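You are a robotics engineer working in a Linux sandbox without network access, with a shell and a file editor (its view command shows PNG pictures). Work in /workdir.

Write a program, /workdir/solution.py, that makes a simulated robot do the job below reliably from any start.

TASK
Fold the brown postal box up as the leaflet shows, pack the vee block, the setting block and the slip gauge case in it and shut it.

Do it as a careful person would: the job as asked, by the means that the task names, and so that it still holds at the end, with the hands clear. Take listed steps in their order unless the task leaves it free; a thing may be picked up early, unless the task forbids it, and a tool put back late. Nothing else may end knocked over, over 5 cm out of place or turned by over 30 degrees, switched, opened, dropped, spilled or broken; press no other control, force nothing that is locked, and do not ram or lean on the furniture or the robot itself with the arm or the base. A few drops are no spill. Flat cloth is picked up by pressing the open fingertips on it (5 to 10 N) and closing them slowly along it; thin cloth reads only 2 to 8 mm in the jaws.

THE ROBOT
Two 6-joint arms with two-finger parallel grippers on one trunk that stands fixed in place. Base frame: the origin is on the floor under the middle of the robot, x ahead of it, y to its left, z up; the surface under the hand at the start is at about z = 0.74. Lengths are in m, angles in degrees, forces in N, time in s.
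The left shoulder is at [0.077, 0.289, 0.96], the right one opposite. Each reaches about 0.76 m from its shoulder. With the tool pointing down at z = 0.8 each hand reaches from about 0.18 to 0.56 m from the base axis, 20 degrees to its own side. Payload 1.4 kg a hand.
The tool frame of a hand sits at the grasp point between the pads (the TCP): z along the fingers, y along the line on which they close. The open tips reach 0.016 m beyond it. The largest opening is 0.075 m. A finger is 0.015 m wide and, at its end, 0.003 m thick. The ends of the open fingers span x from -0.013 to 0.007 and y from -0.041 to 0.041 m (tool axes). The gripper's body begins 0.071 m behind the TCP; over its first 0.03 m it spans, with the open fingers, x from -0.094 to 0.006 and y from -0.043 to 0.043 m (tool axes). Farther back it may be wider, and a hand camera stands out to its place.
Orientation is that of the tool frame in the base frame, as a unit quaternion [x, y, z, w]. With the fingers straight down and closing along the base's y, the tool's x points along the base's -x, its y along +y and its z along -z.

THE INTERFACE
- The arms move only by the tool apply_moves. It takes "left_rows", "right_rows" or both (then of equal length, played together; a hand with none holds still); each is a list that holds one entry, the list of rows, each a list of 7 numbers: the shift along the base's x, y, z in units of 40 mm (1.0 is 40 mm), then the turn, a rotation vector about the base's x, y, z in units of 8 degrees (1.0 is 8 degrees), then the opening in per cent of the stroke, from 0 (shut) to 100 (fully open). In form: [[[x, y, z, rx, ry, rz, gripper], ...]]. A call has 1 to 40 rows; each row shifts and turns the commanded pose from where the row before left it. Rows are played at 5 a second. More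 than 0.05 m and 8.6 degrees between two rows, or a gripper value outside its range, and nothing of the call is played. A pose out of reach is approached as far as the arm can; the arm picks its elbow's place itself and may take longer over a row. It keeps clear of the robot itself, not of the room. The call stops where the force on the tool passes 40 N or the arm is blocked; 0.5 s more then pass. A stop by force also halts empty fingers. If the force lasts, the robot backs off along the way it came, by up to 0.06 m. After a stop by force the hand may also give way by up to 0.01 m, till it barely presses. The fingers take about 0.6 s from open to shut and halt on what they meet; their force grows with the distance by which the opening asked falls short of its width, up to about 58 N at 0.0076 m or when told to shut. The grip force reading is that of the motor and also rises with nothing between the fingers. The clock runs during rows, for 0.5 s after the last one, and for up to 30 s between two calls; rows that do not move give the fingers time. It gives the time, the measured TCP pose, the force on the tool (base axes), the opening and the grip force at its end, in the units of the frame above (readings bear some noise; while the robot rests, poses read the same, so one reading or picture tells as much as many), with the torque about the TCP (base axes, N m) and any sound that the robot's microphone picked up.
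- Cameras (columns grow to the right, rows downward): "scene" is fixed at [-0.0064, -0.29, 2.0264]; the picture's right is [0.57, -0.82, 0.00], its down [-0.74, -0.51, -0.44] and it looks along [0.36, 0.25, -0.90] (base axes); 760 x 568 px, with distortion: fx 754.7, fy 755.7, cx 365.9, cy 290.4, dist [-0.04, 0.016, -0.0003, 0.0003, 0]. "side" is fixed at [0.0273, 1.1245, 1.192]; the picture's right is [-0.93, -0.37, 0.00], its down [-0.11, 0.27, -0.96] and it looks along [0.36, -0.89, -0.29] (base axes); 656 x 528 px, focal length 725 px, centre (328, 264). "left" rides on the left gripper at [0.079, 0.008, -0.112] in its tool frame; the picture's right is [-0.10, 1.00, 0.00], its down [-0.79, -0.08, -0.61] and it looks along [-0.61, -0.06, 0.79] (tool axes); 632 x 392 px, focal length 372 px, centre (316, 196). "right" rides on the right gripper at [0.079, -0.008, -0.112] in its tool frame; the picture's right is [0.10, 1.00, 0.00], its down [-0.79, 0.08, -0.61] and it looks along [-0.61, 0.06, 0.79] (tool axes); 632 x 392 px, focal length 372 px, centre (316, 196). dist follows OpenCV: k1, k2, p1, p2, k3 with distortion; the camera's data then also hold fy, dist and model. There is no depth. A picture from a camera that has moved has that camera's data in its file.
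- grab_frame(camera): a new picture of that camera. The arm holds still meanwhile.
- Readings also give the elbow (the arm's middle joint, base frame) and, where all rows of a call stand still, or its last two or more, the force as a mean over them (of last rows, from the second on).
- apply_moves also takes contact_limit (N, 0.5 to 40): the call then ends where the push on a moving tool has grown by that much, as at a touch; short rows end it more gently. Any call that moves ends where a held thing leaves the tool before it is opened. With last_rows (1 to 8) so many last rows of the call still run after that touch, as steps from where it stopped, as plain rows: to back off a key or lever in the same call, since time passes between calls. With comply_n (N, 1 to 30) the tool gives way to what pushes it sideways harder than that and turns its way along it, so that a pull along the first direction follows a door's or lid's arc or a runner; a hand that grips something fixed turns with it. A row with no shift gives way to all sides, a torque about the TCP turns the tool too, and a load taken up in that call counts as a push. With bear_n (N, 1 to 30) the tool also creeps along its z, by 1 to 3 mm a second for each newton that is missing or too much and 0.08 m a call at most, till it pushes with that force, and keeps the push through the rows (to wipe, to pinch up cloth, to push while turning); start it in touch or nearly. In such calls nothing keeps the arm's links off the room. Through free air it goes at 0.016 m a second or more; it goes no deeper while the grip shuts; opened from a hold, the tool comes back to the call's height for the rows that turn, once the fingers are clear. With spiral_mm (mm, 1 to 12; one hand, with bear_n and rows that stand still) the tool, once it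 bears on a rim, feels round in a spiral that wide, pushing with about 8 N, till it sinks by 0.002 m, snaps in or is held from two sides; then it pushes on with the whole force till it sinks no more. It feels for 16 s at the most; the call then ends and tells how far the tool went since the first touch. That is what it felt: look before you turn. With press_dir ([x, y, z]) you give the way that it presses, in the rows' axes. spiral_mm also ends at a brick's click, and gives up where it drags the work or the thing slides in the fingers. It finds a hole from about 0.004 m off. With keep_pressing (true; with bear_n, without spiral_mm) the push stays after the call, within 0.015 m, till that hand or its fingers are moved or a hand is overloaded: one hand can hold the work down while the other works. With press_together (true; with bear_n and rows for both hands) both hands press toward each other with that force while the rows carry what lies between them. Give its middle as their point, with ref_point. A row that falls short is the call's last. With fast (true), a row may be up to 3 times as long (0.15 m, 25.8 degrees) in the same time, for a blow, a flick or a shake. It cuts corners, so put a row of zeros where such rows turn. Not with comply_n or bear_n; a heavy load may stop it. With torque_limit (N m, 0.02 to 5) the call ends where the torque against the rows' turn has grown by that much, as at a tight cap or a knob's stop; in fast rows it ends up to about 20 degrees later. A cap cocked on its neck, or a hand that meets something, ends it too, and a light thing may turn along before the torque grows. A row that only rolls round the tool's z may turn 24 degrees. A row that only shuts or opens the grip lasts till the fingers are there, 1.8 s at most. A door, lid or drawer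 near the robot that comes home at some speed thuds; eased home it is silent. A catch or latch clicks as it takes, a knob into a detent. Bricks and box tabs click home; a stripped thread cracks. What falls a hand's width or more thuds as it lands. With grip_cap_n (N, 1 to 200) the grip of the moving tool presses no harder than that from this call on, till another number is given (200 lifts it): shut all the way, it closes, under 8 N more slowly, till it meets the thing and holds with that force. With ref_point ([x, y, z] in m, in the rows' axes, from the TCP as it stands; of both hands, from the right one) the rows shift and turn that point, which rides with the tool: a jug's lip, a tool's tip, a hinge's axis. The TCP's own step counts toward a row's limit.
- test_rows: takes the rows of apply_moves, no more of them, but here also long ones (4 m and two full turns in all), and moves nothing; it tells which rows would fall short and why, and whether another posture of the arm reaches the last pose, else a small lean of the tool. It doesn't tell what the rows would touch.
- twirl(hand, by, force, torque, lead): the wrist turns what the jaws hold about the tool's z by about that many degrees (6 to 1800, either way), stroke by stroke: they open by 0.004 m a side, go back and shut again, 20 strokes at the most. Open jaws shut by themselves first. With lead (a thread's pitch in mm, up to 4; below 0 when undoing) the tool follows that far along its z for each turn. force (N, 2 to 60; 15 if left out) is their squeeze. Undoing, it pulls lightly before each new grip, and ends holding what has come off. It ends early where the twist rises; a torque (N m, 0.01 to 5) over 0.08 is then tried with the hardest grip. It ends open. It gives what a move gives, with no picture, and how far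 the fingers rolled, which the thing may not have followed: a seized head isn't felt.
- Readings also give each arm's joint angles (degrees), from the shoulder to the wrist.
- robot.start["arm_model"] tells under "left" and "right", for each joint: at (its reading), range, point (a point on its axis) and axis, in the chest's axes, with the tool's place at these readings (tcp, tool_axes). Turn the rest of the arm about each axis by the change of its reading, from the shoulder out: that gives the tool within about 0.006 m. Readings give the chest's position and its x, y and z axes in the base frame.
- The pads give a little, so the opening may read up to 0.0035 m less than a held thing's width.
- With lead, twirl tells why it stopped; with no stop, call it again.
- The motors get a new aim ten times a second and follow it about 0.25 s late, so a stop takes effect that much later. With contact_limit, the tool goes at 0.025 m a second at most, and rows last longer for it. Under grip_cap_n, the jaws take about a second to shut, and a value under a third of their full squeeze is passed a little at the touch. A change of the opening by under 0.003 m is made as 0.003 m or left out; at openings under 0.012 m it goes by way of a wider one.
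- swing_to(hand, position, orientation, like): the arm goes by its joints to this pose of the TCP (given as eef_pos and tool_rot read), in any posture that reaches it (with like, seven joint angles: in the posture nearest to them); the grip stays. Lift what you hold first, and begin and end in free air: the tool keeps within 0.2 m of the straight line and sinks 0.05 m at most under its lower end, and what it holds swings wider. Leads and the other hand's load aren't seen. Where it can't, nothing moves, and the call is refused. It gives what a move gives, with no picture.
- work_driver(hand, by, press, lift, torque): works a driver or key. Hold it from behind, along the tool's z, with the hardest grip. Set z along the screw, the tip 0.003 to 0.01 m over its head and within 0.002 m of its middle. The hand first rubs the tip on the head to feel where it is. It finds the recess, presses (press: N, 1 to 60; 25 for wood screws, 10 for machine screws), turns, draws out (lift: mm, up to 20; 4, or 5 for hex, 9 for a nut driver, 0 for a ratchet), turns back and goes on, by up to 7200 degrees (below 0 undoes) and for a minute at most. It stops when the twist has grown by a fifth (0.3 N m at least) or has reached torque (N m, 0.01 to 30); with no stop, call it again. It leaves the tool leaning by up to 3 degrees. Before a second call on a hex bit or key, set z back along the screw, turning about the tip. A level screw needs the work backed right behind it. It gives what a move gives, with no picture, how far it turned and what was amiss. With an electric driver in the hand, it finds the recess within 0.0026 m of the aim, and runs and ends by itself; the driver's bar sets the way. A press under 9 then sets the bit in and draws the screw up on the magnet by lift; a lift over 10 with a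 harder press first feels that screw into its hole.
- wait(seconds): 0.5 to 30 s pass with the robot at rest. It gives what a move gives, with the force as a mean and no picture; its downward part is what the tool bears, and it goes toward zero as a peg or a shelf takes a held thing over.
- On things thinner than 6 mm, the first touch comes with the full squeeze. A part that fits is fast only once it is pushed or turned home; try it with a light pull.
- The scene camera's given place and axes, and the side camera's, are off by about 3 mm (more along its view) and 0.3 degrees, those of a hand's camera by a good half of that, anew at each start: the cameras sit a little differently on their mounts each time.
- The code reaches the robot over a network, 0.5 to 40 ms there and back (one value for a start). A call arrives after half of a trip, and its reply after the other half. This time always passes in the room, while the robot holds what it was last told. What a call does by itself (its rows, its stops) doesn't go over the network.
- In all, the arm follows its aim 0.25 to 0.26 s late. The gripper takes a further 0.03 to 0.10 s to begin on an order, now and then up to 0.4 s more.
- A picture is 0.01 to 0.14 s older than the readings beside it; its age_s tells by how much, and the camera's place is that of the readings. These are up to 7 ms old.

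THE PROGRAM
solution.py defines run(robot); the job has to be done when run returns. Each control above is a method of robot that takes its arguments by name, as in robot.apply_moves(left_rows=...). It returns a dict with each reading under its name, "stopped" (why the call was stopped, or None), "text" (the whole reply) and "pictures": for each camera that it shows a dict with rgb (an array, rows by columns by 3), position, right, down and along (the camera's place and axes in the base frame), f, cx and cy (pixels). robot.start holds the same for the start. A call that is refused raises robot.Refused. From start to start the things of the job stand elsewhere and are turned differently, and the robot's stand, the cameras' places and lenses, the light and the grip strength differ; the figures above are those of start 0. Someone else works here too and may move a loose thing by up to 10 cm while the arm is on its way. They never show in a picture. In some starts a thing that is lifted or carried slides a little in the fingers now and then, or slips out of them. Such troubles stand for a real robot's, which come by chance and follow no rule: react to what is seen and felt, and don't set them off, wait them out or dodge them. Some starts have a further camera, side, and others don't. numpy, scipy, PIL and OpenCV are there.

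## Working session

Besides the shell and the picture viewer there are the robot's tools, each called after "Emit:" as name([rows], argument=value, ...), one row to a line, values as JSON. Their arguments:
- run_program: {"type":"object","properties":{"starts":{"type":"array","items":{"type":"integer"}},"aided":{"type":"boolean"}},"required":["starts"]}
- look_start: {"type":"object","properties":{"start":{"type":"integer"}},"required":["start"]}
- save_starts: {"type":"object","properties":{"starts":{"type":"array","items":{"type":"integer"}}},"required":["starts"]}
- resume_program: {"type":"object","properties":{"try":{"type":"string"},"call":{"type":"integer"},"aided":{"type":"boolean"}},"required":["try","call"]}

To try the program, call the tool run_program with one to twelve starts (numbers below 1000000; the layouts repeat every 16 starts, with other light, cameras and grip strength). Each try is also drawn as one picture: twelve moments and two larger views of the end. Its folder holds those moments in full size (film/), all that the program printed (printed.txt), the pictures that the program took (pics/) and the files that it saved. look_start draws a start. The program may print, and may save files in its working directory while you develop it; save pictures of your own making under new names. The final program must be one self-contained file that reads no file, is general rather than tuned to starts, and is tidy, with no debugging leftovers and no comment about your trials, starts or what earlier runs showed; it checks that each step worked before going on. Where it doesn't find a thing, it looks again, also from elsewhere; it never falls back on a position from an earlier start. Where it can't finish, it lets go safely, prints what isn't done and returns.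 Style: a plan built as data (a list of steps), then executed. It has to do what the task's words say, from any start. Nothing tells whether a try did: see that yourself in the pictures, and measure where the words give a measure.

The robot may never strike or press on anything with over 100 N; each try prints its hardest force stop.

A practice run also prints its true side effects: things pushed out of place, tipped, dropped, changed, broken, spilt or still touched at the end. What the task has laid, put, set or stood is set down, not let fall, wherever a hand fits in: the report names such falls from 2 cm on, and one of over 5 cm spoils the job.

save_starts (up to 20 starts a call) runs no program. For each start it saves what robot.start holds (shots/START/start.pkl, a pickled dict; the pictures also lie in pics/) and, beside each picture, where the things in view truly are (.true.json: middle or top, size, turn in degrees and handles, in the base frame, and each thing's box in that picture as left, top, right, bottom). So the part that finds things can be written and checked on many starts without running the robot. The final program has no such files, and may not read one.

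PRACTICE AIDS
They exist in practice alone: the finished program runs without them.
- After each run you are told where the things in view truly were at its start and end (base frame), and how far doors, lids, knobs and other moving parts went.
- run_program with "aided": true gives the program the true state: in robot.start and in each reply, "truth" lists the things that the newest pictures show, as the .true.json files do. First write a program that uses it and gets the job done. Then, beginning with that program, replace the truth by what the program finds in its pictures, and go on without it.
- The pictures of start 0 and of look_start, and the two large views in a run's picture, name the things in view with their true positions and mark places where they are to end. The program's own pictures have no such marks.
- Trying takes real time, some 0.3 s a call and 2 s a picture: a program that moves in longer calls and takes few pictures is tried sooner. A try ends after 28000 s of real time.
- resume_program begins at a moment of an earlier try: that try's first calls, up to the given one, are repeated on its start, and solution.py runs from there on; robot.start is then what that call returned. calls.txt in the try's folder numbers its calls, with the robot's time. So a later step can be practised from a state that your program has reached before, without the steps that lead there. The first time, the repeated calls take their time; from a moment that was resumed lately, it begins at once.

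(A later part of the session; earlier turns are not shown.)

Emit:
run_program(starts=[48012,48026,48033,48050,48067,48084,48101,48118,48135,48153,48171,48189])

```text
start 48012: the program ran to its end; ended at 1165 s after 522 calls; force stops 0; side effects: none; picture: runs/198_start48012/film.png
truly, at the start (base frame, m): brown postal box middle [0.358, 0.067, 0.741], turned -76.0 degrees; vee block middle [0.475, -0.219, 0.752], turned 118.0 degrees; brown postal box inside top [0.36, 0.067, 0.743], turned -76.0 degrees; setting block middle [0.633, -0.103, 0.75], turned 36.0 degrees; slip gauge case middle [0.507, -0.126, 0.751], turned 161.0 degrees; brown postal box front wall middle [0.27, 0.044, 0.741], turned to -0.0 degrees (shut 90.0, open 0.0); brown postal box wall top middle [0.249, 0.039, 0.741], turned to -0.0 degrees (shut 90.0, open 0.0); brown postal box inner wall middle [0.227, 0.033, 0.741], turned to 0.0 degrees (shut 90.0, open 0.0); brown postal box left front ear middle [0.245, 0.141, 0.741], turned to 0.0 degrees (shut 90.0, open 0.0); brown postal box right front ear middle [0.295, -0.053, 0.741], turned to 0.0 degrees (shut 90.0, open 0.0); brown postal box left side middle [0.333, 0.164, 0.741], turned to 0.0 degrees (shut 90.0, open 0.0); brown postal box right side middle [0.383, -0.031, 0.741], turned to 0.0 degrees (shut 90.0, open 0.0); brown postal box back wall middle [0.446, 0.089, 0.741], turned to -0.0 degrees (shut 90.0, open 0.0); brown postal box left back ear middle [0.421, 0.186, 0.741], turned to 0.0 degrees (shut 90.0, open 0.0); brown postal box right back ear middle [0.471, -0.008, 0.741], turned to 0.0 degrees (shut 90.0, open 0.0); brown postal box lid middle [0.529, 0.111, 0.741], turned to 0.0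 degrees (shut 90.0, open 0.0)
truly, at the end (base frame, m): brown postal box middle [0.401, 0.071, 0.741], turned -12.0 degrees; vee block middle [0.432, 0.036, 0.755], turned 78.0 degrees; brown postal box inside top [0.401, 0.073, 0.743], turned -12.0 degrees; setting block middle [0.364, 0.051, 0.753], turned -13.0 degrees; slip gauge case middle [0.409, 0.11, 0.754], turned 170.0 degrees; brown postal box left back ear middle [0.357, 0.15, 0.76], turned to 89.4 degrees (shut 90.0, open 0.0); brown postal box back wall middle [0.416, 0.142, 0.761], turned to 87.7 degrees (shut 90.0, open 0.0); brown postal box left lid wing middle [0.328, 0.092, 0.762], turned to 96.8 degrees (shut 90.0, open 0.0); brown postal box left side middle [0.322, 0.088, 0.761], turned to 91.7 degrees (shut 90.0, open 0.0); brown postal box right back ear middle [0.473, 0.126, 0.76], turned to 89.3 degrees (shut 90.0, open 0.0); brown postal box wall top middle [0.386, 0.004, 0.779], turned to 89.4 degrees (shut 90.0, open 0.0); brown postal box lid middle [0.402, 0.078, 0.776], turned to 95.2 degrees (shut 90.0, open 0.0); brown postal box front wall middle [0.386, 0.001, 0.761], turned to 89.2 degrees (shut 90.0, open 0.0); brown postal box left front ear middle [0.33, 0.016, 0.76], turned to 89.5 degrees (shut 90.0, open 0.0); brown postal box inner wall middle [0.387, 0.008, 0.761], turned to 89.5 degrees (shut 90.0, open 0.0); brown postal box lid flap middle [0.388, 0.012, 0.758], turned to 84.3 degrees (shut 90.0, open 0.0)
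truly, parts that move: brown postal box front wall turns from 90 (shut) to 0 (open) degrees: -0 at the start, -0 to 90.7 on the way, 89.2 at the end; brown postal box wall top turns from 90 (shut) to 0 (open) degrees: -0 at the start, -0 to 98 on the way, 89.4 at the end; brown postal box inner wall turns from 90 (shut) to 0 (open) degrees: 0 at the start, 0 to 112.3 on the way, 89.5 at the end; brown postal box left front ear turns from 90 (shut) to 0 (open) degrees: 0 at the start, -37.9 to 92 on the way, 89.5 at the end; brown postal box right front ear turns from 90 (shut) to 0 (open) degrees: 0 at the start, -34.2 to 93 on the way, 89.5 at the end; brown postal box left side turns from 90 (shut) to 0 (open) degrees: 0 at the start, 0 to 145.1 on the way, 91.7 at the end; brown postal box right side turns from 90 (shut) to 0 (open) degrees: 0 at the start, 0 to 147.3 on the way, 90.8 at the end; brown postal box back wall turns from 90 (shut) to 0 (open) degrees: -0 at the start, -0.1 to 90.7 on the way, 87.7 at the end

start 48026: the program ran to its end; ended at 1240 s after 564 calls; force stops 0; side effects: none; picture: runs/198_start48026/film.png
truly, at the start (base frame, m): brown postal box middle [0.454, 0.24, 0.741], turned -18.0 degrees; vee block middle [0.722, 0.026, 0.752], turned 140.0 degrees; brown postal box inside top [0.455, 0.242, 0.743], turned -18.0 degrees; setting block middle [0.466, -0.09, 0.75], turned 66.0 degrees; slip gauge case middle [0.558, 0.012, 0.751], turned 5.0 degrees; brown postal box left front ear middle [0.33, 0.184, 0.741], turned to 0.0 degrees (shut 90.0, open 0.0); brown postal box left side middle [0.358, 0.271, 0.741], turned to 0.0 degrees (shut 90.0, open 0.0); brown postal box wall top middle [0.419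, 0.133, 0.741], turned to 0.0 degrees (shut 90.0, open 0.0); brown postal box front wall middle [0.426, 0.154, 0.741], turned to -0.0 degrees (shut 90.0, open 0.0); brown postal box inner wall middle [0.412, 0.112, 0.741], turned to 0.0 degrees (shut 90.0, open 0.0); brown postal box left back ear middle [0.386, 0.357, 0.741], turned to 0.0 degrees (shut 90.0, open 0.0); brown postal box back wall middle [0.482, 0.327, 0.741], turned to -0.0 degrees (shut 90.0, open 0.0); brown postal box right front ear middle [0.521, 0.122, 0.741], turned to 0.0 degrees (shut 90.0, open 0.0); brown postal box right side middle [0.55, 0.209, 0.741], turned to 0.0 degrees (shut 90.0, open 0.0); brown postal box left lid wing middle [0.423, 0.438, 0.741], turned to 0.0 degrees (shut 90.0, open 0.0); brown postal box right back ear middle [0.577, 0.295, 0.741], turned to 0.0 degrees (shut 90.0, open 0.0)
truly, at the end (base frame, m): brown postal box middle [0.397, 0.111, 0.741], turned -12.0 degrees; vee block middle [0.426, 0.08, 0.755], turned 79.0 degrees; brown postal box inside top [0.397, 0.112, 0.743], turned -12.0 degrees; setting block middle [0.37, 0.086, 0.753], turned -15.0 degrees; slip gauge case middle [0.403, 0.147, 0.754], turned -9.0 degrees; brown postal box left back ear middle [0.353, 0.19, 0.759], turned to 89.4 degrees (shut 90.0, open 0.0); brown postal box back wall middle [0.412, 0.182, 0.761], turned to 86.8 degrees (shut 90.0, open 0.0); brown postal box left lid wing middle [0.324, 0.131, 0.764], turned to 97.6 degrees (shut 90.0, open 0.0); brown postal box left side middle [0.318, 0.127, 0.761], turned to 92.0 degrees (shut 90.0, open 0.0); brown postal box lid middle [0.399, 0.118, 0.778], turned to 94.2 degrees (shut 90.0, open 0.0); brown postal box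 right back ear middle [0.47, 0.166, 0.76], turned to 89.2 degrees (shut 90.0, open 0.0); brown postal box right lid wing middle [0.472, 0.1, 0.764], turned to 97.8 degrees (shut 90.0, open 0.0); brown postal box left front ear middle [0.327, 0.055, 0.759], turned to 89.5 degrees (shut 90.0, open 0.0); brown postal box right side middle [0.477, 0.094, 0.761], turned to 89.5 degrees (shut 90.0, open 0.0); brown postal box wall top middle [0.383, 0.044, 0.779], turned to 89.7 degrees (shut 90.0, open 0.0); brown postal box lid flap middle [0.385, 0.052, 0.762], turned to 85.0 degrees (shut 90.0, open 0.0)
truly, parts that move: brown postal box left front ear turns from 90 (shut) to 0 (open) degrees: 0 at the start, -39.7 to 90 on the way, 89.5 at the end; brown postal box left side turns from 90 (shut) to 0 (open) degrees: 0 at the start, -0.6 to 148.8 on the way, 92 at the end; brown postal box wall top turns from 90 (shut) to 0 (open) degrees: 0 at the start, 0 to 97.8 on the way, 89.7 at the end; brown postal box front wall turns from 90 (shut) to 0 (open) degrees: -0 at the start, -0.1 to 90.7 on the way, 89.2 at the end; brown postal box inner wall turns from 90 (shut) to 0 (open) degrees: 0 at the start, 0 to 112.6 on the way, 89.2 at the end; brown postal box left back ear turns from 90 (shut) to 0 (open) degrees: 0 at the start, -33.4 to 89.4 on the way, 89.4 at the end; brown postal box back wall turns from 90 (shut) to 0 (open) degrees: -0 at the start, -0.2 to 90.7 on the way, 86.8 at the end; brown postal box right front ear turns from 90 (shut) to 0 (open) degrees: 0 at the start, -44 to 90 on the way, 89.5 at the end

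start 48033: the program ran to its end; ended at 1205 s after 542 calls; force stops 0; side effects: none; picture: runs/198_start48033/film.png
truly, at the start (base frame, m): brown postal box middle [0.343, 0.082, 0.741], turned 138.0 degrees; vee block middle [0.474, 0.008, 0.752], turned 50.0 degrees; brown postal box inside top [0.342, 0.08, 0.743], turned 138.0 degrees; setting block middle [0.447, -0.17, 0.75], turned 129.0 degrees; slip gauge case middle [0.571, -0.044, 0.751], turned 41.0 degrees; brown postal box left lid wing middle [0.291, -0.112, 0.741], turned to 0.0 degrees (shut 90.0, open 0.0); brown postal box right front ear middle [0.329, 0.217, 0.741], turned to 0.0 degrees (shut 90.0, open 0.0); brown postal box front wall middle [0.403, 0.149, 0.741], turned to -0.0 degrees (shut 90.0, open 0.0); brown postal box wall top middle [0.418, 0.166, 0.741], turned to 0.0 degrees (shut 90.0, open 0.0); brown postal box left back ear middle [0.358, -0.052, 0.741], turned to 0.0 degrees (shut 90.0, open 0.0); brown postal box inner wall middle [0.433, 0.182, 0.741], turned to 0.0 degrees (shut 90.0, open 0.0); brown postal box right side middle [0.268, 0.149, 0.741], turned to 0.0 degrees (shut 90.0, open 0.0); brown postal box lid middle [0.225, -0.05, 0.741], turned to -0.0 degrees (shut 90.0, open 0.0); brown postal box back wall middle [0.282, 0.014, 0.741], turned to -0.0 degrees (shut 90.0, open 0.0); brown postal box lid flap middle [0.171, -0.11, 0.741], turned to -0.0 degrees (shut 90.0, open 0.0); brown postal box left front ear middle [0.479, 0.083, 0.741], turned to 0.0 degrees (shut 90.0, open 0.0)
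truly, at the end (base frame, m): brown postal box middle [0.402, 0.07, 0.741], turned -13.0 degrees; vee block middle [0.434, 0.045, 0.755], turned -10.0 degrees; brown postal box inside top [0.402, 0.072, 0.743], turned -13.0 degrees; setting block middle [0.366, 0.05, 0.753], turned 167.0 degrees; slip gauge case middle [0.412, 0.111, 0.754], turned -10.0 degrees; brown postal box left back ear middle [0.359, 0.15, 0.759], turned to 89.4 degrees (shut 90.0, open 0.0); box leaflet middle [0.606, 0.417, 0.873], turned -43.0 degrees; brown postal box back wall middle [0.418, 0.141, 0.761], turned to 86.9 degrees (shut 90.0, open 0.0); brown postal box left lid wing middle [0.329, 0.092, 0.762], turned to 94.5 degrees (shut 90.0, open 0.0); brown postal box left side middle [0.323, 0.088, 0.761], turned to 92.0 degrees (shut 90.0, open 0.0); brown postal box wall top middle [0.387, 0.003, 0.779], turned to 91.0 degrees (shut 90.0, open 0.0); brown postal box right back ear middle [0.475, 0.124, 0.76], turned to 89.3 degrees (shut 90.0, open 0.0); brown postal box lid middle [0.403, 0.077, 0.776], turned to 95.7 degrees (shut 90.0, open 0.0); brown postal box front wall middle [0.386, 0.0, 0.761], turned to 89.2 degrees (shut 90.0, open 0.0); brown postal box left front ear middle [0.331, 0.016, 0.759], turned to 89.5 degrees (shut 90.0, open 0.0); brown postal box inner wall middle [0.388, 0.007, 0.761], turned to 87.9 degrees (shut 90.0, open 0.0)
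truly, parts that move: brown postal box left lid wing turns from 90 (shut) to 0 (open) degrees: 0 at the start, -0.1 to 133.1 on the way, 94.5 at the end; brown postal box right front ear turns from 90 (shut) to 0 (open) degrees: 0 at the start, -43.1 to 90.1 on the way, 89.5 at the end; brown postal box front wall turns from 90 (shut) to 0 (open) degrees: -0 at the start, -0 to 90.7 on the way, 89.2 at the end; brown postal box wall top turns from 90 (shut) to 0 (open) degrees: 0 at the start, 0 to 98.5 on the way, 91 at the end; brown postal box left back ear turns from 90 (shut) to 0 (open) degrees: 0 at the start, -29.1 to 89.4 on the way, 89.4 at the end; brown postal box inner wall turns from 90 (shut) to 0 (open) degrees: 0 at the start, 0 to 112.5 on the way, 87.9 at the end; brown postal box right side turns from 90 (shut) to 0 (open) degrees: 0 at the start, 0 to 150.2 on the way, 90.8 at the end; brown postal box lid turns from 90 (shut) to 0 (open) degrees: -0 at the start, -0.9 to 95.7 on the way, 95.7 at the end

start 48050: the program ran to its end; ended at 1242 s after 568 calls; force stops 1, the hardest at 40 N; side effects: none; picture: runs/198_start48050/film.png
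truly, at the start (base frame, m): brown postal box middle [0.536, 0.079, 0.741], turned 134.0 degrees; vee block middle [0.641, -0.195, 0.752], turned 4.0 degrees; brown postal box inside top [0.535, 0.078, 0.743], turned 134.0 degrees; setting block middle [0.576, -0.114, 0.75], turned 121.0 degrees; slip gauge case middle [0.718, -0.002, 0.751], turned 96.0 degrees; brown postal box lid flap middle [0.352, -0.101, 0.741], turned to -0.0 degrees (shut 90.0, open 0.0); brown postal box right back ear middle [0.402, 0.088, 0.741], turned to 0.0 degrees (shut 90.0, open 0.0); brown postal box lid middle [0.41, -0.044, 0.741], turned to -0.0 degrees (shut 90.0, open 0.0); brown postal box right lid wing middle [0.345, 0.019, 0.741], turned to 0.0 degrees (shut 90.0, open 0.0); brown postal box left lid wing middle [0.472, -0.111, 0.741], turned to 0.0 degrees (shut 90.0, open 0.0); brown postal box right side middle [0.466, 0.151, 0.741], turned to 0.0 degrees (shut 90.0, open 0.0); brown postal box back wall middle [0.471, 0.015, 0.741], turned to -0.0 degrees (shut 90.0, open 0.0); brown postal box right front ear middle [0.532, 0.215, 0.741], turned to -0.0 degrees (shut 90.0, open 0.0); brown postal box left back ear middle [0.542, -0.056, 0.741], turned to 0.0 degrees (shut 90.0, open 0.0); brown postal box front wall middle [0.601, 0.142, 0.741], turned to -0.0 degrees (shut 90.0, open 0.0); brown postal box wall top middle [0.617, 0.158, 0.741], turned to -0.0 degrees (shut 90.0, open 0.0)
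truly, at the end (base frame, m): brown postal box middle [0.459, 0.068, 0.741], turned -13.0 degrees; vee block middle [0.493, 0.04, 0.755], turned -11.0 degrees; brown postal box inside top [0.459, 0.07, 0.743], turned -13.0 degrees; setting block middle [0.418, 0.049, 0.753], turned 167.0 degrees; slip gauge case middle [0.467, 0.104, 0.754], turned 168.0 degrees; brown postal box left back ear middle [0.417, 0.148, 0.759], turned to 89.4 degrees (shut 90.0, open 0.0); brown postal box back wall middle [0.475, 0.139, 0.761], turned to 87.6 degrees (shut 90.0, open 0.0); brown postal box left lid wing middle [0.386, 0.09, 0.762], turned to 96.5 degrees (shut 90.0, open 0.0); brown postal box left side middle [0.38, 0.086, 0.761], turned to 92.0 degrees (shut 90.0, open 0.0); brown postal box wall top middle [0.443, 0.001, 0.779], turned to 92.1 degrees (shut 90.0, open 0.0); brown postal box left front ear middle [0.388, 0.014, 0.759], turned to 89.5 degrees (shut 90.0, open 0.0); brown postal box front wall middle [0.443, -0.002, 0.761], turned to 89.2 degrees (shut 90.0, open 0.0); brown postal box lid middle [0.46, 0.075, 0.776], turned to 95.3 degrees (shut 90.0, open 0.0); brown postal box inner wall middle [0.444, 0.005, 0.76], turned to 86.8 degrees (shut 90.0, open 0.0); brown postal box right back ear middle [0.532, 0.122, 0.76], turned to 89.4 degrees (shut 90.0, open 0.0); brown postal box lid flap middle [0.445, 0.009, 0.758], turned to 84.2 degrees (shut 90.0, open 0.0)
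truly, parts that move: brown postal box lid flap turns from 90 (shut) to 0 (open) degrees: -0 at the start, -1.4 to 122.1 on the way, 84.2 at the end; brown postal box right back ear turns from 90 (shut) to 0 (open) degrees: 0 at the start, -35.5 to 89.4 on the way, 89.4 at the end; brown postal box lid turns from 90 (shut) to 0 (open) degrees: -0 at the start, -0.7 to 95.3 on the way, 95.3 at the end; brown postal box right lid wing turns from 90 (shut) to 0 (open) degrees: 0 at the start, 0 to 148.4 on the way, 99.2 at the end; brown postal box left lid wing turns from 90 (shut) to 0 (open) degrees: 0 at the start, -0.1 to 138.8 on the way, 96.5 at the end; brown postal box right side turns from 90 (shut) to 0 (open) degrees: 0 at the start, 0 to 149.6 on the way, 91.6 at the end; brown postal box back wall turns from 90 (shut) to 0 (open) degrees: -0 at the start, -0.1 to 90.7 on the way, 87.6 at the end; brown postal box right front ear turns from 90 (shut) to 0 (open) degrees: -0 at the start, -31.7 to 93.2 on the way, 89.5 at the end
pack the slip gauge case: stopped in row 4 (right hand): the force on the tool passed its limit at 40 N (the readings are from after the stop); the commanded pose is now the measured one

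start 48067: the program ran to its end; ended at 7 s after 13 calls; force stops 0; side effects: none; picture: runs/198_start48067/film.png
truly, at the start (base frame, m): brown postal box middle [0.397, 0.093, 0.741], turned -73.0 degrees; vee block middle [0.354, -0.113, 0.752], turned 177.0 degrees; brown postal box inside top [0.398, 0.093, 0.743], turned -73.0 degrees; setting block middle [0.438, -0.135, 0.75], turned -26.0 degrees; slip gauge case middle [0.566, -0.158, 0.751], turned -71.0 degrees; brown postal box front wall middle [0.31, 0.066, 0.741], turned to -0.0 degrees (shut 90.0, open 0.0); brown postal box wall top middle [0.288, 0.06, 0.741], turned to -0.0 degrees (shut 90.0, open 0.0); brown postal box inner wall middle [0.267, 0.054, 0.741], turned to -0.0 degrees (shut 90.0, open 0.0); brown postal box left front ear middle [0.28, 0.162, 0.741], turned to -0.0 degrees (shut 90.0, open 0.0); brown postal box left side middle [0.368, 0.189, 0.741], turned to 0.0 degrees (shut 90.0, open 0.0); brown postal box right front ear middle [0.338, -0.03, 0.741], turned to 0.0 degrees (shut 90.0, open 0.0); brown postal box right side middle [0.426, -0.004, 0.741], turned to 0.0 degrees (shut 90.0, open 0.0); brown postal box back wall middle [0.484, 0.119, 0.741], turned to -0.0 degrees (shut 90.0, open 0.0); brown postal box left back ear middle [0.454, 0.215, 0.741], turned to 0.0 degrees (shut 90.0, open 0.0); brown postal box right back ear middle [0.512, 0.022, 0.741], turned to 0.0 degrees (shut 90.0, open 0.0); brown postal box lid middle [0.566, 0.143, 0.741], turned to -0.0 degrees (shut 90.0, open 0.0)
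truly, at the end (base frame, m): brown postal box middle [0.397, 0.093, 0.741], turned -73.0 degrees; vee block middle [0.354, -0.113, 0.752], turned 177.0 degrees; brown postal box inside top [0.398, 0.093, 0.743], turned -73.0 degrees; setting block middle [0.438, -0.135, 0.75], turned -26.0 degrees; slip gauge case middle [0.566, -0.158, 0.751], turned -71.0 degrees; brown postal box left side middle [0.368, 0.189, 0.741], turned to 0.0 degrees (shut 90.0, open 0.0); brown postal box left back ear middle [0.454, 0.215, 0.741], turned to 0.0 degrees (shut 90.0, open 0.0); brown postal box left front ear middle [0.28, 0.162, 0.741], turned to -0.0 degrees (shut 90.0, open 0.0); brown postal box right front ear middle [0.338, -0.03, 0.741], turned to 0.0 degrees (shut 90.0, open 0.0); brown postal box left lid wing middle [0.542, 0.231, 0.741], turned to 0.0 degrees (shut 90.0, open 0.0); brown postal box back wall middle [0.484, 0.119, 0.741], turned to -0.0 degrees (shut 90.0, open 0.0); brown postal box front wall middle [0.31, 0.066, 0.741], turned to -0.0 degrees (shut 90.0, open 0.0); brown postal box right side middle [0.426, -0.004, 0.741], turned to 0.0 degrees (shut 90.0, open 0.0); brown postal box wall top middle [0.288, 0.06, 0.741], turned to -0.0 degrees (shut 90.0, open 0.0); brown postal box inner wall middle [0.267, 0.054, 0.741], turned to -0.0 degrees (shut 90.0, open 0.0); brown postal box lid middle [0.566, 0.143, 0.741], turned to -0.0 degrees (shut 90.0, open 0.0)
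truly, parts that move: brown postal box front wall turns from 90 (shut) to 0 (open) degrees: -0 at the start, -0 to -0 on the way, -0 at the end; brown postal box wall top turns from 90 (shut) to 0 (open) degrees: -0 at the start, -0 to -0 on the way, -0 at the end; brown postal box inner wall turns from 90 (shut) to 0 (open) degrees: -0 at the start, -0 to -0 on the way, -0 at the end; brown postal box left front ear turns from 90 (shut) to 0 (open) degrees: -0 at the start, -0 to -0 on the way, -0 at the end; brown postal box left side turns from 90 (shut) to 0 (open) degrees: 0 at the start, 0 to 0 on the way, 0 at the end; brown postal box right front ear turns from 90 (shut) to 0 (open) degrees: 0 at the start, 0 to 0 on the way, 0 at the end; brown postal box right side turns from 90 (shut) to 0 (open) degrees: 0 at the start, 0 to 0 on the way, 0 at the end; brown postal box back wall turns from 90 (shut) to 0 (open) degrees: -0 at the start, -0 to -0 on the way, -0 at the end
find the blank and the items: the table is not in sight
find the blank and the items: the table is not in sight
find the blank and the items: the table is not in sight
not done: find the blank and the items
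not done: lift the back ear-
not done: haul the side- up
not done: fold the side- over
not done: crease the side-
not done: lift the front ear+
not done: haul the side+ up
not done: fold the side+ over
not done: crease the side+
not done: turn the back ear- in
not done: turn the back ear+ in
not done: turn the front ear- in
not done: turn the front ear+ in
not done: bend the front up
not done: raise the front
not done: square the side- up
not done: square the side+ up
not done: bend its top over
not done: roll the inner wall over
not done: if it jams, roll it from near its crease
not done: if it still jams, roll it from in between
not done: press its tabs home
not done: bring the vee block within reach
not done: bring the setting block within reach
not done: bring the slip gauge case within reach
not done: bend the back up
not done: raise the back and the lid
not done: turn the wing- in
not done: turn the wing+ in
not done: turn the flap in
not done: crease the wing-
not done: crease the wing+
not done: pack the vee block
not done: pack the setting block
not done: pack the slip gauge case
not done: shut the lid

start 48084: the program ran to its end; ended at 1161 s after 519 calls; force stops 0; side effects: none; picture: runs/198_start48084/film.png
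truly, at the start (base frame, m): brown postal box middle [0.377, 0.148, 0.741], turned -55.0 degrees; vee block middle [0.652, -0.135, 0.752], turned -51.0 degrees; brown postal box inside top [0.378, 0.149, 0.743], turned -55.0 degrees; setting block middle [0.594, -0.062, 0.75], turned -152.0 degrees; slip gauge case middle [0.717, -0.023, 0.751], turned 67.0 degrees; brown postal box left side middle [0.319, 0.23, 0.741], turned to 0.0 degrees (shut 90.0, open 0.0); brown postal box back wall middle [0.451, 0.2, 0.741], turned to -0.0 degrees (shut 90.0, open 0.0); brown postal box front wall middle [0.303, 0.096, 0.741], turned to -0.0 degrees (shut 90.0, open 0.0); brown postal box left back ear middle [0.393, 0.282, 0.741], turned to 0.0 degrees (shut 90.0, open 0.0); brown postal box left front ear middle [0.244, 0.177, 0.741], turned to 0.0 degrees (shut 90.0, open 0.0); brown postal box wall top middle [0.284, 0.083, 0.741], turned to 0.0 degrees (shut 90.0, open 0.0); brown postal box right side middle [0.435, 0.066, 0.741], turned to 0.0 degrees (shut 90.0, open 0.0); brown postal box inner wall middle [0.266, 0.07, 0.741], turned to 0.0 degrees (shut 90.0, open 0.0); brown postal box right back ear middle [0.508, 0.118, 0.741], turned to 0.0 degrees (shut 90.0, open 0.0); brown postal box right front ear middle [0.36, 0.013, 0.741], turned to 0.0 degrees (shut 90.0, open 0.0); brown postal box lid middle [0.521, 0.25, 0.741], turned to 0.0 degrees (shut 90.0, open 0.0)
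truly, at the end (base frame, m): brown postal box middle [0.399, 0.147, 0.741], turned 2.0 degrees; vee block middle [0.445, 0.125, 0.755], turned -87.0 degrees; brown postal box inside top [0.399, 0.149, 0.743], turned 2.0 degrees; setting block middle [0.367, 0.118, 0.753], turned -178.0 degrees; slip gauge case middle [0.399, 0.19, 0.754], turned 4.0 degrees; brown postal box left back ear middle [0.337, 0.213, 0.759], turned to 89.4 degrees (shut 90.0, open 0.0); brown postal box back wall middle [0.396, 0.22, 0.761], turned to 86.9 degrees (shut 90.0, open 0.0); brown postal box right back ear middle [0.456, 0.218, 0.76], turned to 89.3 degrees (shut 90.0, open 0.0); brown postal box lid middle [0.398, 0.154, 0.776], turned to 95.7 degrees (shut 90.0, open 0.0); brown postal box left lid wing middle [0.323, 0.149, 0.762], turned to 97.6 degrees (shut 90.0, open 0.0); brown postal box left side middle [0.318, 0.144, 0.761], turned to 92.0 degrees (shut 90.0, open 0.0); brown postal box right lid wing middle [0.473, 0.155, 0.762], turned to 98.3 degrees (shut 90.0, open 0.0); brown postal box right side middle [0.48, 0.15, 0.761], turned to 90.3 degrees (shut 90.0, open 0.0); brown postal box wall top middle [0.401, 0.078, 0.779], turned to 89.7 degrees (shut 90.0, open 0.0); brown postal box left front ear middle [0.344, 0.077, 0.759], turned to 89.5 degrees (shut 90.0, open 0.0); brown postal box lid flap middle [0.401, 0.087, 0.758], turned to 83.6 degrees (shut 90.0, open 0.0)
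truly, parts that move: brown postal box left side turns from 90 (shut) to 0 (open) degrees: 0 at the start, 0 to 144.9 on the way, 92 at the end; brown postal box back wall turns from 90 (shut) to 0 (open) degrees: -0 at the start, -0.1 to 90.7 on the way, 86.9 at the end; brown postal box front wall turns from 90 (shut) to 0 (open) degrees: -0 at the start, -0 to 90.7 on the way, 89.2 at the end; brown postal box left back ear turns from 90 (shut) to 0 (open) degrees: 0 at the start, -25.2 to 90.1 on the way, 89.4 at the end; brown postal box left front ear turns from 90 (shut) to 0 (open) degrees: 0 at the start, -32.1 to 91 on the way, 89.5 at the end; brown postal box wall top turns from 90 (shut) to 0 (open) degrees: 0 at the start, 0 to 97.7 on the way, 89.7 at the end; brown postal box right side turns from 90 (shut) to 0 (open) degrees: 0 at the start, 0 to 150.9 on the way, 90.3 at the end; brown postal box inner wall turns from 90 (shut) to 0 (open) degrees: 0 at the start, 0 to 112.2 on the way, 89.2 at the end
turn the flap in: the box has been moved

start 48101: the program ran to its end; ended at 1273 s after 594 calls; force stops 0; side effects: none; picture: runs/198_start48101/film.png
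truly, at the start (base frame, m): brown postal box middle [0.327, 0.159, 0.741], turned 156.0 degrees; vee block middle [0.552, 0.074, 0.752], turned 115.0 degrees; brown postal box inside top [0.326, 0.157, 0.743], turned 156.0 degrees; setting block middle [0.387, -0.158, 0.75], turned -143.0 degrees; slip gauge case middle [0.68, 0.029, 0.751], turned -40.0 degrees; brown postal box front wall middle [0.364, 0.242, 0.741], turned to -0.0 degrees (shut 90.0, open 0.0); brown postal box wall top middle [0.373, 0.262, 0.741], turned to -0.0 degrees (shut 90.0, open 0.0); brown postal box inner wall middle [0.382, 0.282, 0.741], turned to 0.0 degrees (shut 90.0, open 0.0); brown postal box right side middle [0.235, 0.2, 0.741], turned to 0.0 degrees (shut 90.0, open 0.0); brown postal box right front ear middle [0.272, 0.283, 0.741], turned to 0.0 degrees (shut 90.0, open 0.0); brown postal box left side middle [0.419, 0.118, 0.741], turned to 0.0 degrees (shut 90.0, open 0.0); brown postal box left front ear middle [0.456, 0.202, 0.741], turned to -0.0 degrees (shut 90.0, open 0.0); brown postal box back wall middle [0.29, 0.076, 0.741], turned to -0.0 degrees (shut 90.0, open 0.0); brown postal box right back ear middle [0.199, 0.117, 0.741], turned to 0.0 degrees (shut 90.0, open 0.0); brown postal box left back ear middle [0.382, 0.036, 0.741], turned to 0.0 degrees (shut 90.0, open 0.0); brown postal box lid middle [0.255, -0.002, 0.741], turned to -0.0 degrees (shut 90.0, open 0.0)
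truly, at the end (base frame, m): brown postal box middle [0.397, 0.082, 0.741], turned 11.0 degrees; vee block middle [0.436, 0.065, 0.755], turned 101.0 degrees; brown postal box inside top [0.397, 0.084, 0.743], turned 11.0 degrees; setting block middle [0.367, 0.047, 0.753], turned -169.0 degrees; slip gauge case middle [0.383, 0.124, 0.754], turned 10.0 degrees; box leaflet middle [0.566, 0.438, 0.873], turned -69.0 degrees; brown postal box back wall middle [0.383, 0.154, 0.761], turned to 87.0 degrees (shut 90.0, open 0.0); brown postal box left back ear middle [0.326, 0.138, 0.759], turned to 89.4 degrees (shut 90.0, open 0.0); brown postal box lid middle [0.396, 0.089, 0.776], turned to 95.9 degrees (shut 90.0, open 0.0); brown postal box left front ear middle [0.354, 0.004, 0.759], turned to 89.5 degrees (shut 90.0, open 0.0); brown postal box left lid wing middle [0.322, 0.073, 0.762], turned to 97.2 degrees (shut 90.0, open 0.0); brown postal box left side middle [0.318, 0.066, 0.761], turned to 92.0 degrees (shut 90.0, open 0.0); brown postal box wall top middle [0.411, 0.015, 0.779], turned to 93.3 degrees (shut 90.0, open 0.0); brown postal box right side middle [0.477, 0.098, 0.761], turned to 90.7 degrees (shut 90.0, open 0.0); brown postal box front wall middle [0.411, 0.012, 0.761], turned to 89.2 degrees (shut 90.0, open 0.0); brown postal box inner wall middle [0.41, 0.019, 0.76], turned to 85.6 degrees (shut 90.0, open 0.0)
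truly, parts that move: brown postal box front wall turns from 90 (shut) to 0 (open) degrees: -0 at the start, -0 to 90.7 on the way, 89.2 at the end; brown postal box wall top turns from 90 (shut) to 0 (open) degrees: -0 at the start, -0.1 to 97.9 on the way, 93.3 at the end; brown postal box inner wall turns from 90 (shut) to 0 (open) degrees: 0 at the start, -0.1 to 111.9 on the way, 85.6 at the end; brown postal box right side turns from 90 (shut) to 0 (open) degrees: 0 at the start, -0.1 to 145.3 on the way, 90.7 at the end; brown postal box right front ear turns from 90 (shut) to 0 (open) degrees: 0 at the start, -27.2 to 92.9 on the way, 89.5 at the end; brown postal box left side turns from 90 (shut) to 0 (open) degrees: 0 at the start, -0.9 to 146.9 on the way, 92 at the end; brown postal box left front ear turns from 90 (shut) to 0 (open) degrees: -0 at the start, -39.8 to 90 on the way, 89.5 at the end; brown postal box back wall turns from 90 (shut) to 0 (open) degrees: -0 at the start, -0.2 to 90.7 on the way, 87 at the end
pack the setting block: the setting block is not in the fingers

start 48118: the program ran to its end; ended at 1316 s after 601 calls; force stops 1, the hardest at 40 N; side effects: none; picture: runs/198_start48118/film.png
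truly, at the start (base frame, m): brown postal box middle [0.359, 0.158, 0.741], turned -47.0 degrees; vee block middle [0.534, 0.017, 0.752], turned -32.0 degrees; brown postal box inside top [0.36, 0.159, 0.743], turned -47.0 degrees; setting block middle [0.544, -0.196, 0.75], turned 86.0 degrees; slip gauge case middle [0.636, 0.139, 0.751], turned 136.0 degrees; brown postal box left side middle [0.29, 0.232, 0.741], turned to 0.0 degrees (shut 90.0, open 0.0); brown postal box left back ear middle [0.356, 0.293, 0.741], turned to 0.0 degrees (shut 90.0, open 0.0); brown postal box back wall middle [0.425, 0.22, 0.741], turned to -0.0 degrees (shut 90.0, open 0.0); brown postal box left front ear middle [0.223, 0.169, 0.741], turned to 0.0 degrees (shut 90.0, open 0.0); brown postal box front wall middle [0.292, 0.096, 0.741], turned to -0.0 degrees (shut 90.0, open 0.0); brown postal box wall top middle [0.276, 0.081, 0.741], turned to 0.0 degrees (shut 90.0, open 0.0); brown postal box left lid wing middle [0.428, 0.347, 0.741], turned to 0.0 degrees (shut 90.0, open 0.0); brown postal box right front ear middle [0.36, 0.022, 0.741], turned to 0.0 degrees (shut 90.0, open 0.0); brown postal box lid middle [0.488, 0.278, 0.741], turned to 0.0 degrees (shut 90.0, open 0.0); brown postal box inner wall middle [0.26, 0.066, 0.741], turned to 0.0 degrees (shut 90.0, open 0.0); brown postal box right side middle [0.427, 0.084, 0.741], turned to 0.0 degrees (shut 90.0, open 0.0)
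truly, at the end (base frame, m): brown postal box middle [0.397, 0.107, 0.741], turned -13.0 degrees; vee block middle [0.424, 0.077, 0.755], turned -102.0 degrees; brown postal box inside top [0.397, 0.109, 0.743], turned -13.0 degrees; setting block middle [0.363, 0.091, 0.753], turned -13.0 degrees; slip gauge case middle [0.401, 0.143, 0.754], turned 168.0 degrees; brown postal box left back ear middle [0.354, 0.187, 0.759], turned to 89.4 degrees (shut 90.0, open 0.0); brown postal box back wall middle [0.412, 0.178, 0.761], turned to 86.7 degrees (shut 90.0, open 0.0); box leaflet middle [0.582, 0.497, 0.873], turned -49.0 degrees; brown postal box left lid wing middle [0.324, 0.128, 0.765], turned to 97.7 degrees (shut 90.0, open 0.0); brown postal box left side middle [0.318, 0.124, 0.761], turned to 92.0 degrees (shut 90.0, open 0.0); brown postal box lid middle [0.398, 0.114, 0.778], turned to 94.0 degrees (shut 90.0, open 0.0); brown postal box right back ear middle [0.469, 0.161, 0.76], turned to 89.3 degrees (shut 90.0, open 0.0); brown postal box right lid wing middle [0.471, 0.095, 0.765], turned to 98.3 degrees (shut 90.0, open 0.0); brown postal box left front ear middle [0.326, 0.053, 0.759], turned to 89.5 degrees (shut 90.0, open 0.0); brown postal box right side middle [0.476, 0.089, 0.761], turned to 91.6 degrees (shut 90.0, open 0.0); brown postal box wall top middle [0.382, 0.04, 0.779], turned to 91.6 degrees (shut 90.0, open 0.0)
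truly, parts that move: brown postal box left side turns from 90 (shut) to 0 (open) degrees: 0 at the start, 0 to 150.1 on the way, 92 at the end; brown postal box left back ear turns from 90 (shut) to 0 (open) degrees: 0 at the start, -36.5 to 89.4 on the way, 89.4 at the end; brown postal box back wall turns from 90 (shut) to 0 (open) degrees: -0 at the start, -0.1 to 90.7 on the way, 86.7 at the end; brown postal box left front ear turns from 90 (shut) to 0 (open) degrees: 0 at the start, -40 to 90 on the way, 89.5 at the end; brown postal box front wall turns from 90 (shut) to 0 (open) degrees: -0 at the start, -0 to 90.7 on the way, 89.2 at the end; brown postal box wall top turns from 90 (shut) to 0 (open) degrees: 0 at the start, 0 to 98.6 on the way, 91.6 at the end; brown postal box left lid wing turns from 90 (shut) to 0 (open) degrees: 0 at the start, -0.1 to 139.5 on the way, 97.7 at the end; brown postal box right front ear turns from 90 (shut) to 0 (open) degrees: 0 at the start, -25.7 to 90.4 on the way, 89.5 at the end
bring the slip gauge case within reach: the slip gauge case is not in the fingers
turn the wing+ in: stopped in row 7 (right hand): the force on the tool passed its limit at 40 N (the readings are from after the stop); the commanded pose is now the measured one

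start 48135: the program ran to its end; ended at 1218 s after 561 calls; force stops 1, the hardest at 40 N; side effects: none; picture: runs/198_start48135/film.png
truly, at the start (base frame, m): brown postal box middle [0.376, 0.185, 0.741], turned -56.0 degrees; vee block middle [0.565, -0.147, 0.752], turned -65.0 degrees; brown postal box inside top [0.377, 0.186, 0.743], turned -56.0 degrees; setting block middle [0.505, -0.09, 0.75], turned 25.0 degrees; slip gauge case middle [0.554, 0.016, 0.751], turned 26.0 degrees; brown postal box left side middle [0.319, 0.268, 0.741], turned to 0.0 degrees (shut 90.0, open 0.0); brown postal box left front ear middle [0.244, 0.216, 0.741], turned to 0.0 degrees (shut 90.0, open 0.0); brown postal box front wall middle [0.301, 0.134, 0.741], turned to -0.0 degrees (shut 90.0, open 0.0); brown postal box wall top middle [0.282, 0.121, 0.741], turned to 0.0 degrees (shut 90.0, open 0.0); brown postal box left back ear middle [0.394, 0.318, 0.741], turned to 0.0 degrees (shut 90.0, open 0.0); brown postal box back wall middle [0.451, 0.236, 0.741], turned to -0.0 degrees (shut 90.0, open 0.0); brown postal box inner wall middle [0.264, 0.109, 0.741], turned to 0.0 degrees (shut 90.0, open 0.0); brown postal box right side middle [0.432, 0.102, 0.741], turned to 0.0 degrees (shut 90.0, open 0.0); brown postal box right front ear middle [0.356, 0.05, 0.741], turned to 0.0 degrees (shut 90.0, open 0.0); brown postal box right back ear middle [0.507, 0.152, 0.741], turned to 0.0 degrees (shut 90.0, open 0.0); brown postal box left lid wing middle [0.472, 0.361, 0.741], turned to 0.0 degrees (shut 90.0, open 0.0)
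truly, at the end (base frame, m): brown postal box middle [0.396, 0.108, 0.741], turned -12.0 degrees; vee block middle [0.425, 0.076, 0.755], turned -102.0 degrees; brown postal box inside top [0.396, 0.11, 0.743], turned -12.0 degrees; setting block middle [0.362, 0.091, 0.753], turned -11.0 degrees; slip gauge case middle [0.402, 0.146, 0.754], turned -10.0 degrees; brown postal box left back ear middle [0.352, 0.188, 0.759], turned to 89.4 degrees (shut 90.0, open 0.0); brown postal box back wall middle [0.411, 0.179, 0.761], turned to 87.0 degrees (shut 90.0, open 0.0); brown postal box left lid wing middle [0.323, 0.129, 0.762], turned to 97.0 degrees (shut 90.0, open 0.0); brown postal box left side middle [0.317, 0.125, 0.761], turned to 92.0 degrees (shut 90.0, open 0.0); brown postal box lid middle [0.397, 0.115, 0.776], turned to 95.9 degrees (shut 90.0, open 0.0); brown postal box right back ear middle [0.468, 0.163, 0.76], turned to 89.2 degrees (shut 90.0, open 0.0); brown postal box right lid wing middle [0.471, 0.098, 0.762], turned to 97.1 degrees (shut 90.0, open 0.0); brown postal box left front ear middle [0.326, 0.053, 0.759], turned to 89.5 degrees (shut 90.0, open 0.0); brown postal box right side middle [0.476, 0.092, 0.761], turned to 89.8 degrees (shut 90.0, open 0.0); brown postal box wall top middle [0.382, 0.041, 0.779], turned to 92.9 degrees (shut 90.0, open 0.0); brown postal box lid flap middle [0.384, 0.05, 0.758], turned to 83.4 degrees (shut 90.0, open 0.0)
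truly, parts that move: brown postal box left side turns from 90 (shut) to 0 (open) degrees: 0 at the start, 0 to 148.7 on the way, 92 at the end; brown postal box left front ear turns from 90 (shut) to 0 (open) degrees: 0 at the start, -34 to 92.9 on the way, 89.5 at the end; brown postal box front wall turns from 90 (shut) to 0 (open) degrees: -0 at the start, -0.1 to 90.7 on the way, 89.2 at the end; brown postal box wall top turns from 90 (shut) to 0 (open) degrees: 0 at the start, 0 to 97.9 on the way, 92.9 at the end; brown postal box left back ear turns from 90 (shut) to 0 (open) degrees: 0 at the start, -29 to 89.4 on the way, 89.4 at the end; brown postal box back wall turns from 90 (shut) to 0 (open) degrees: -0 at the start, -0.3 to 90.7 on the way, 87 at the end; brown postal box inner wall turns from 90 (shut) to 0 (open) degrees: 0 at the start, 0 to 112.3 on the way, 86 at the end; brown postal box right side turns from 90 (shut) to 0 (open) degrees: 0 at the start, 0 to 150.8 on the way, 89.8 at the end
turn the wing- in: stopped in row 7 (right hand): the force on the tool passed its limit at 40 N (the readings are from after the stop); the commanded pose is now the measured one
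pack the vee block: the vee block is not in the fingers

start 48153: the program ran to its end; ended at 1156 s after 523 calls; force stops 0; side effects: none; picture: runs/198_start48153/film.png
truly, at the start (base frame, m): brown postal box middle [0.35, 0.055, 0.741], turned -30.0 degrees; vee block middle [0.491, -0.073, 0.752], turned 108.0 degrees; brown postal box inside top [0.351, 0.057, 0.743], turned -30.0 degrees; setting block middle [0.622, -0.153, 0.75], turned 74.0 degrees; slip gauge case middle [0.582, -0.021, 0.751], turned 125.0 degrees; brown postal box right front ear middle [0.39, -0.074, 0.741], turned to 0.0 degrees (shut 90.0, open 0.0); brown postal box inner wall middle [0.282, -0.061, 0.741], turned to -0.0 degrees (shut 90.0, open 0.0); brown postal box wall top middle [0.293, -0.042, 0.741], turned to -0.0 degrees (shut 90.0, open 0.0); brown postal box front wall middle [0.304, -0.023, 0.741], turned to -0.0 degrees (shut 90.0, open 0.0); brown postal box left side middle [0.263, 0.106, 0.741], turned to 0.0 degrees (shut 90.0, open 0.0); brown postal box left front ear middle [0.217, 0.027, 0.741], turned to -0.0 degrees (shut 90.0, open 0.0); brown postal box right side middle [0.437, 0.005, 0.741], turned to 0.0 degrees (shut 90.0, open 0.0); brown postal box left back ear middle [0.308, 0.184, 0.741], turned to 0.0 degrees (shut 90.0, open 0.0); brown postal box back wall middle [0.395, 0.134, 0.741], turned to -0.0 degrees (shut 90.0, open 0.0); brown postal box left lid wing middle [0.361, 0.256, 0.741], turned to 0.0 degrees (shut 90.0, open 0.0); brown postal box lid middle [0.439, 0.208, 0.741], turned to -0.0 degrees (shut 90.0, open 0.0)
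truly, at the end (base frame, m): brown postal box middle [0.395, 0.126, 0.741], turned 2.0 degrees; vee block middle [0.434, 0.103, 0.755], turned 92.0 degrees; brown postal box inside top [0.395, 0.127, 0.743], turned 2.0 degrees; setting block middle [0.362, 0.096, 0.753], turned 2.0 degrees; slip gauge case middle [0.386, 0.167, 0.754], turned -179.0 degrees; brown postal box left back ear middle [0.334, 0.192, 0.759], turned to 89.4 degrees (shut 90.0, open 0.0); brown postal box back wall middle [0.393, 0.198, 0.761], turned to 86.9 degrees (shut 90.0, open 0.0); brown postal box right back ear middle [0.453, 0.196, 0.76], turned to 89.2 degrees (shut 90.0, open 0.0); brown postal box lid middle [0.395, 0.133, 0.776], turned to 95.7 degrees (shut 90.0, open 0.0); brown postal box left lid wing middle [0.32, 0.128, 0.762], turned to 97.8 degrees (shut 90.0, open 0.0); brown postal box left side middle [0.315, 0.123, 0.761], turned to 92.0 degrees (shut 90.0, open 0.0); brown postal box right lid wing middle [0.47, 0.133, 0.762], turned to 98.5 degrees (shut 90.0, open 0.0); brown postal box right side middle [0.477, 0.128, 0.761], turned to 89.6 degrees (shut 90.0, open 0.0); brown postal box wall top middle [0.398, 0.057, 0.779], turned to 92.5 degrees (shut 90.0, open 0.0); brown postal box left front ear middle [0.34, 0.055, 0.759], turned to 89.5 degrees (shut 90.0, open 0.0); brown postal box lid flap middle [0.397, 0.065, 0.758], turned to 83.5 degrees (shut 90.0, open 0.0)
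truly, parts that move: brown postal box right front ear turns from 90 (shut) to 0 (open) degrees: 0 at the start, -40.3 to 92.7 on the way, 89.5 at the end; brown postal box inner wall turns from 90 (shut) to 0 (open) degrees: -0 at the start, -0 to 110 on the way, 86.5 at the end; brown postal box wall top turns from 90 (shut) to 0 (open) degrees: -0 at the start, -0 to 98 on the way, 92.5 at the end; brown postal box front wall turns from 90 (shut) to 0 (open) degrees: -0 at the start, -0.1 to 90.7 on the way, 89.2 at the end; brown postal box left side turns from 90 (shut) to 0 (open) degrees: 0 at the start, -0.8 to 145.4 on the way, 92 at the end; brown postal box left front ear turns from 90 (shut) to 0 (open) degrees: -0 at the start, -33.2 to 92.7 on the way, 89.5 at the end; brown postal box right side turns from 90 (shut) to 0 (open) degrees: 0 at the start, 0 to 149.1 on the way, 89.6 at the end; brown postal box left back ear turns from 90 (shut) to 0 (open) degrees: 0 at the start, -26.1 to 90 on the way, 89.4 at the end

start 48171: the program ran to its end; ended at 1216 s after 570 calls; force stops 0; side effects: none; picture: runs/198_start48171/film.png
truly, at the start (base frame, m): brown postal box middle [0.358, 0.062, 0.741], turned -75.0 degrees; vee block middle [0.449, -0.068, 0.752], turned 95.0 degrees; brown postal box inside top [0.36, 0.063, 0.743], turned -75.0 degrees; setting block middle [0.509, -0.147, 0.75], turned 166.0 degrees; slip gauge case middle [0.603, -0.093, 0.751], turned 35.0 degrees; brown postal box left side middle [0.332, 0.159, 0.741], turned to 0.0 degrees (shut 90.0, open 0.0); brown postal box front wall middle [0.271, 0.038, 0.741], turned to -0.0 degrees (shut 90.0, open 0.0); brown postal box left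 front ear middle [0.244, 0.135, 0.741], turned to 0.0 degrees (shut 90.0, open 0.0); brown postal box wall top middle [0.249, 0.033, 0.741], turned to 0.0 degrees (shut 90.0, open 0.0); brown postal box inner wall middle [0.228, 0.027, 0.741], turned to 0.0 degrees (shut 90.0, open 0.0); brown postal box back wall middle [0.446, 0.086, 0.741], turned to -0.0 degrees (shut 90.0, open 0.0); brown postal box left back ear middle [0.419, 0.182, 0.741], turned to 0.0 degrees (shut 90.0, open 0.0); brown postal box right front ear middle [0.296, -0.059, 0.741], turned to 0.0 degrees (shut 90.0, open 0.0); brown postal box right side middle [0.385, -0.035, 0.741], turned to 0.0 degrees (shut 90.0, open 0.0); brown postal box right back ear middle [0.471, -0.011, 0.741], turned to 0.0 degrees (shut 90.0, open 0.0); brown postal box lid middle [0.529, 0.108, 0.741], turned to 0.0 degrees (shut 90.0, open 0.0)
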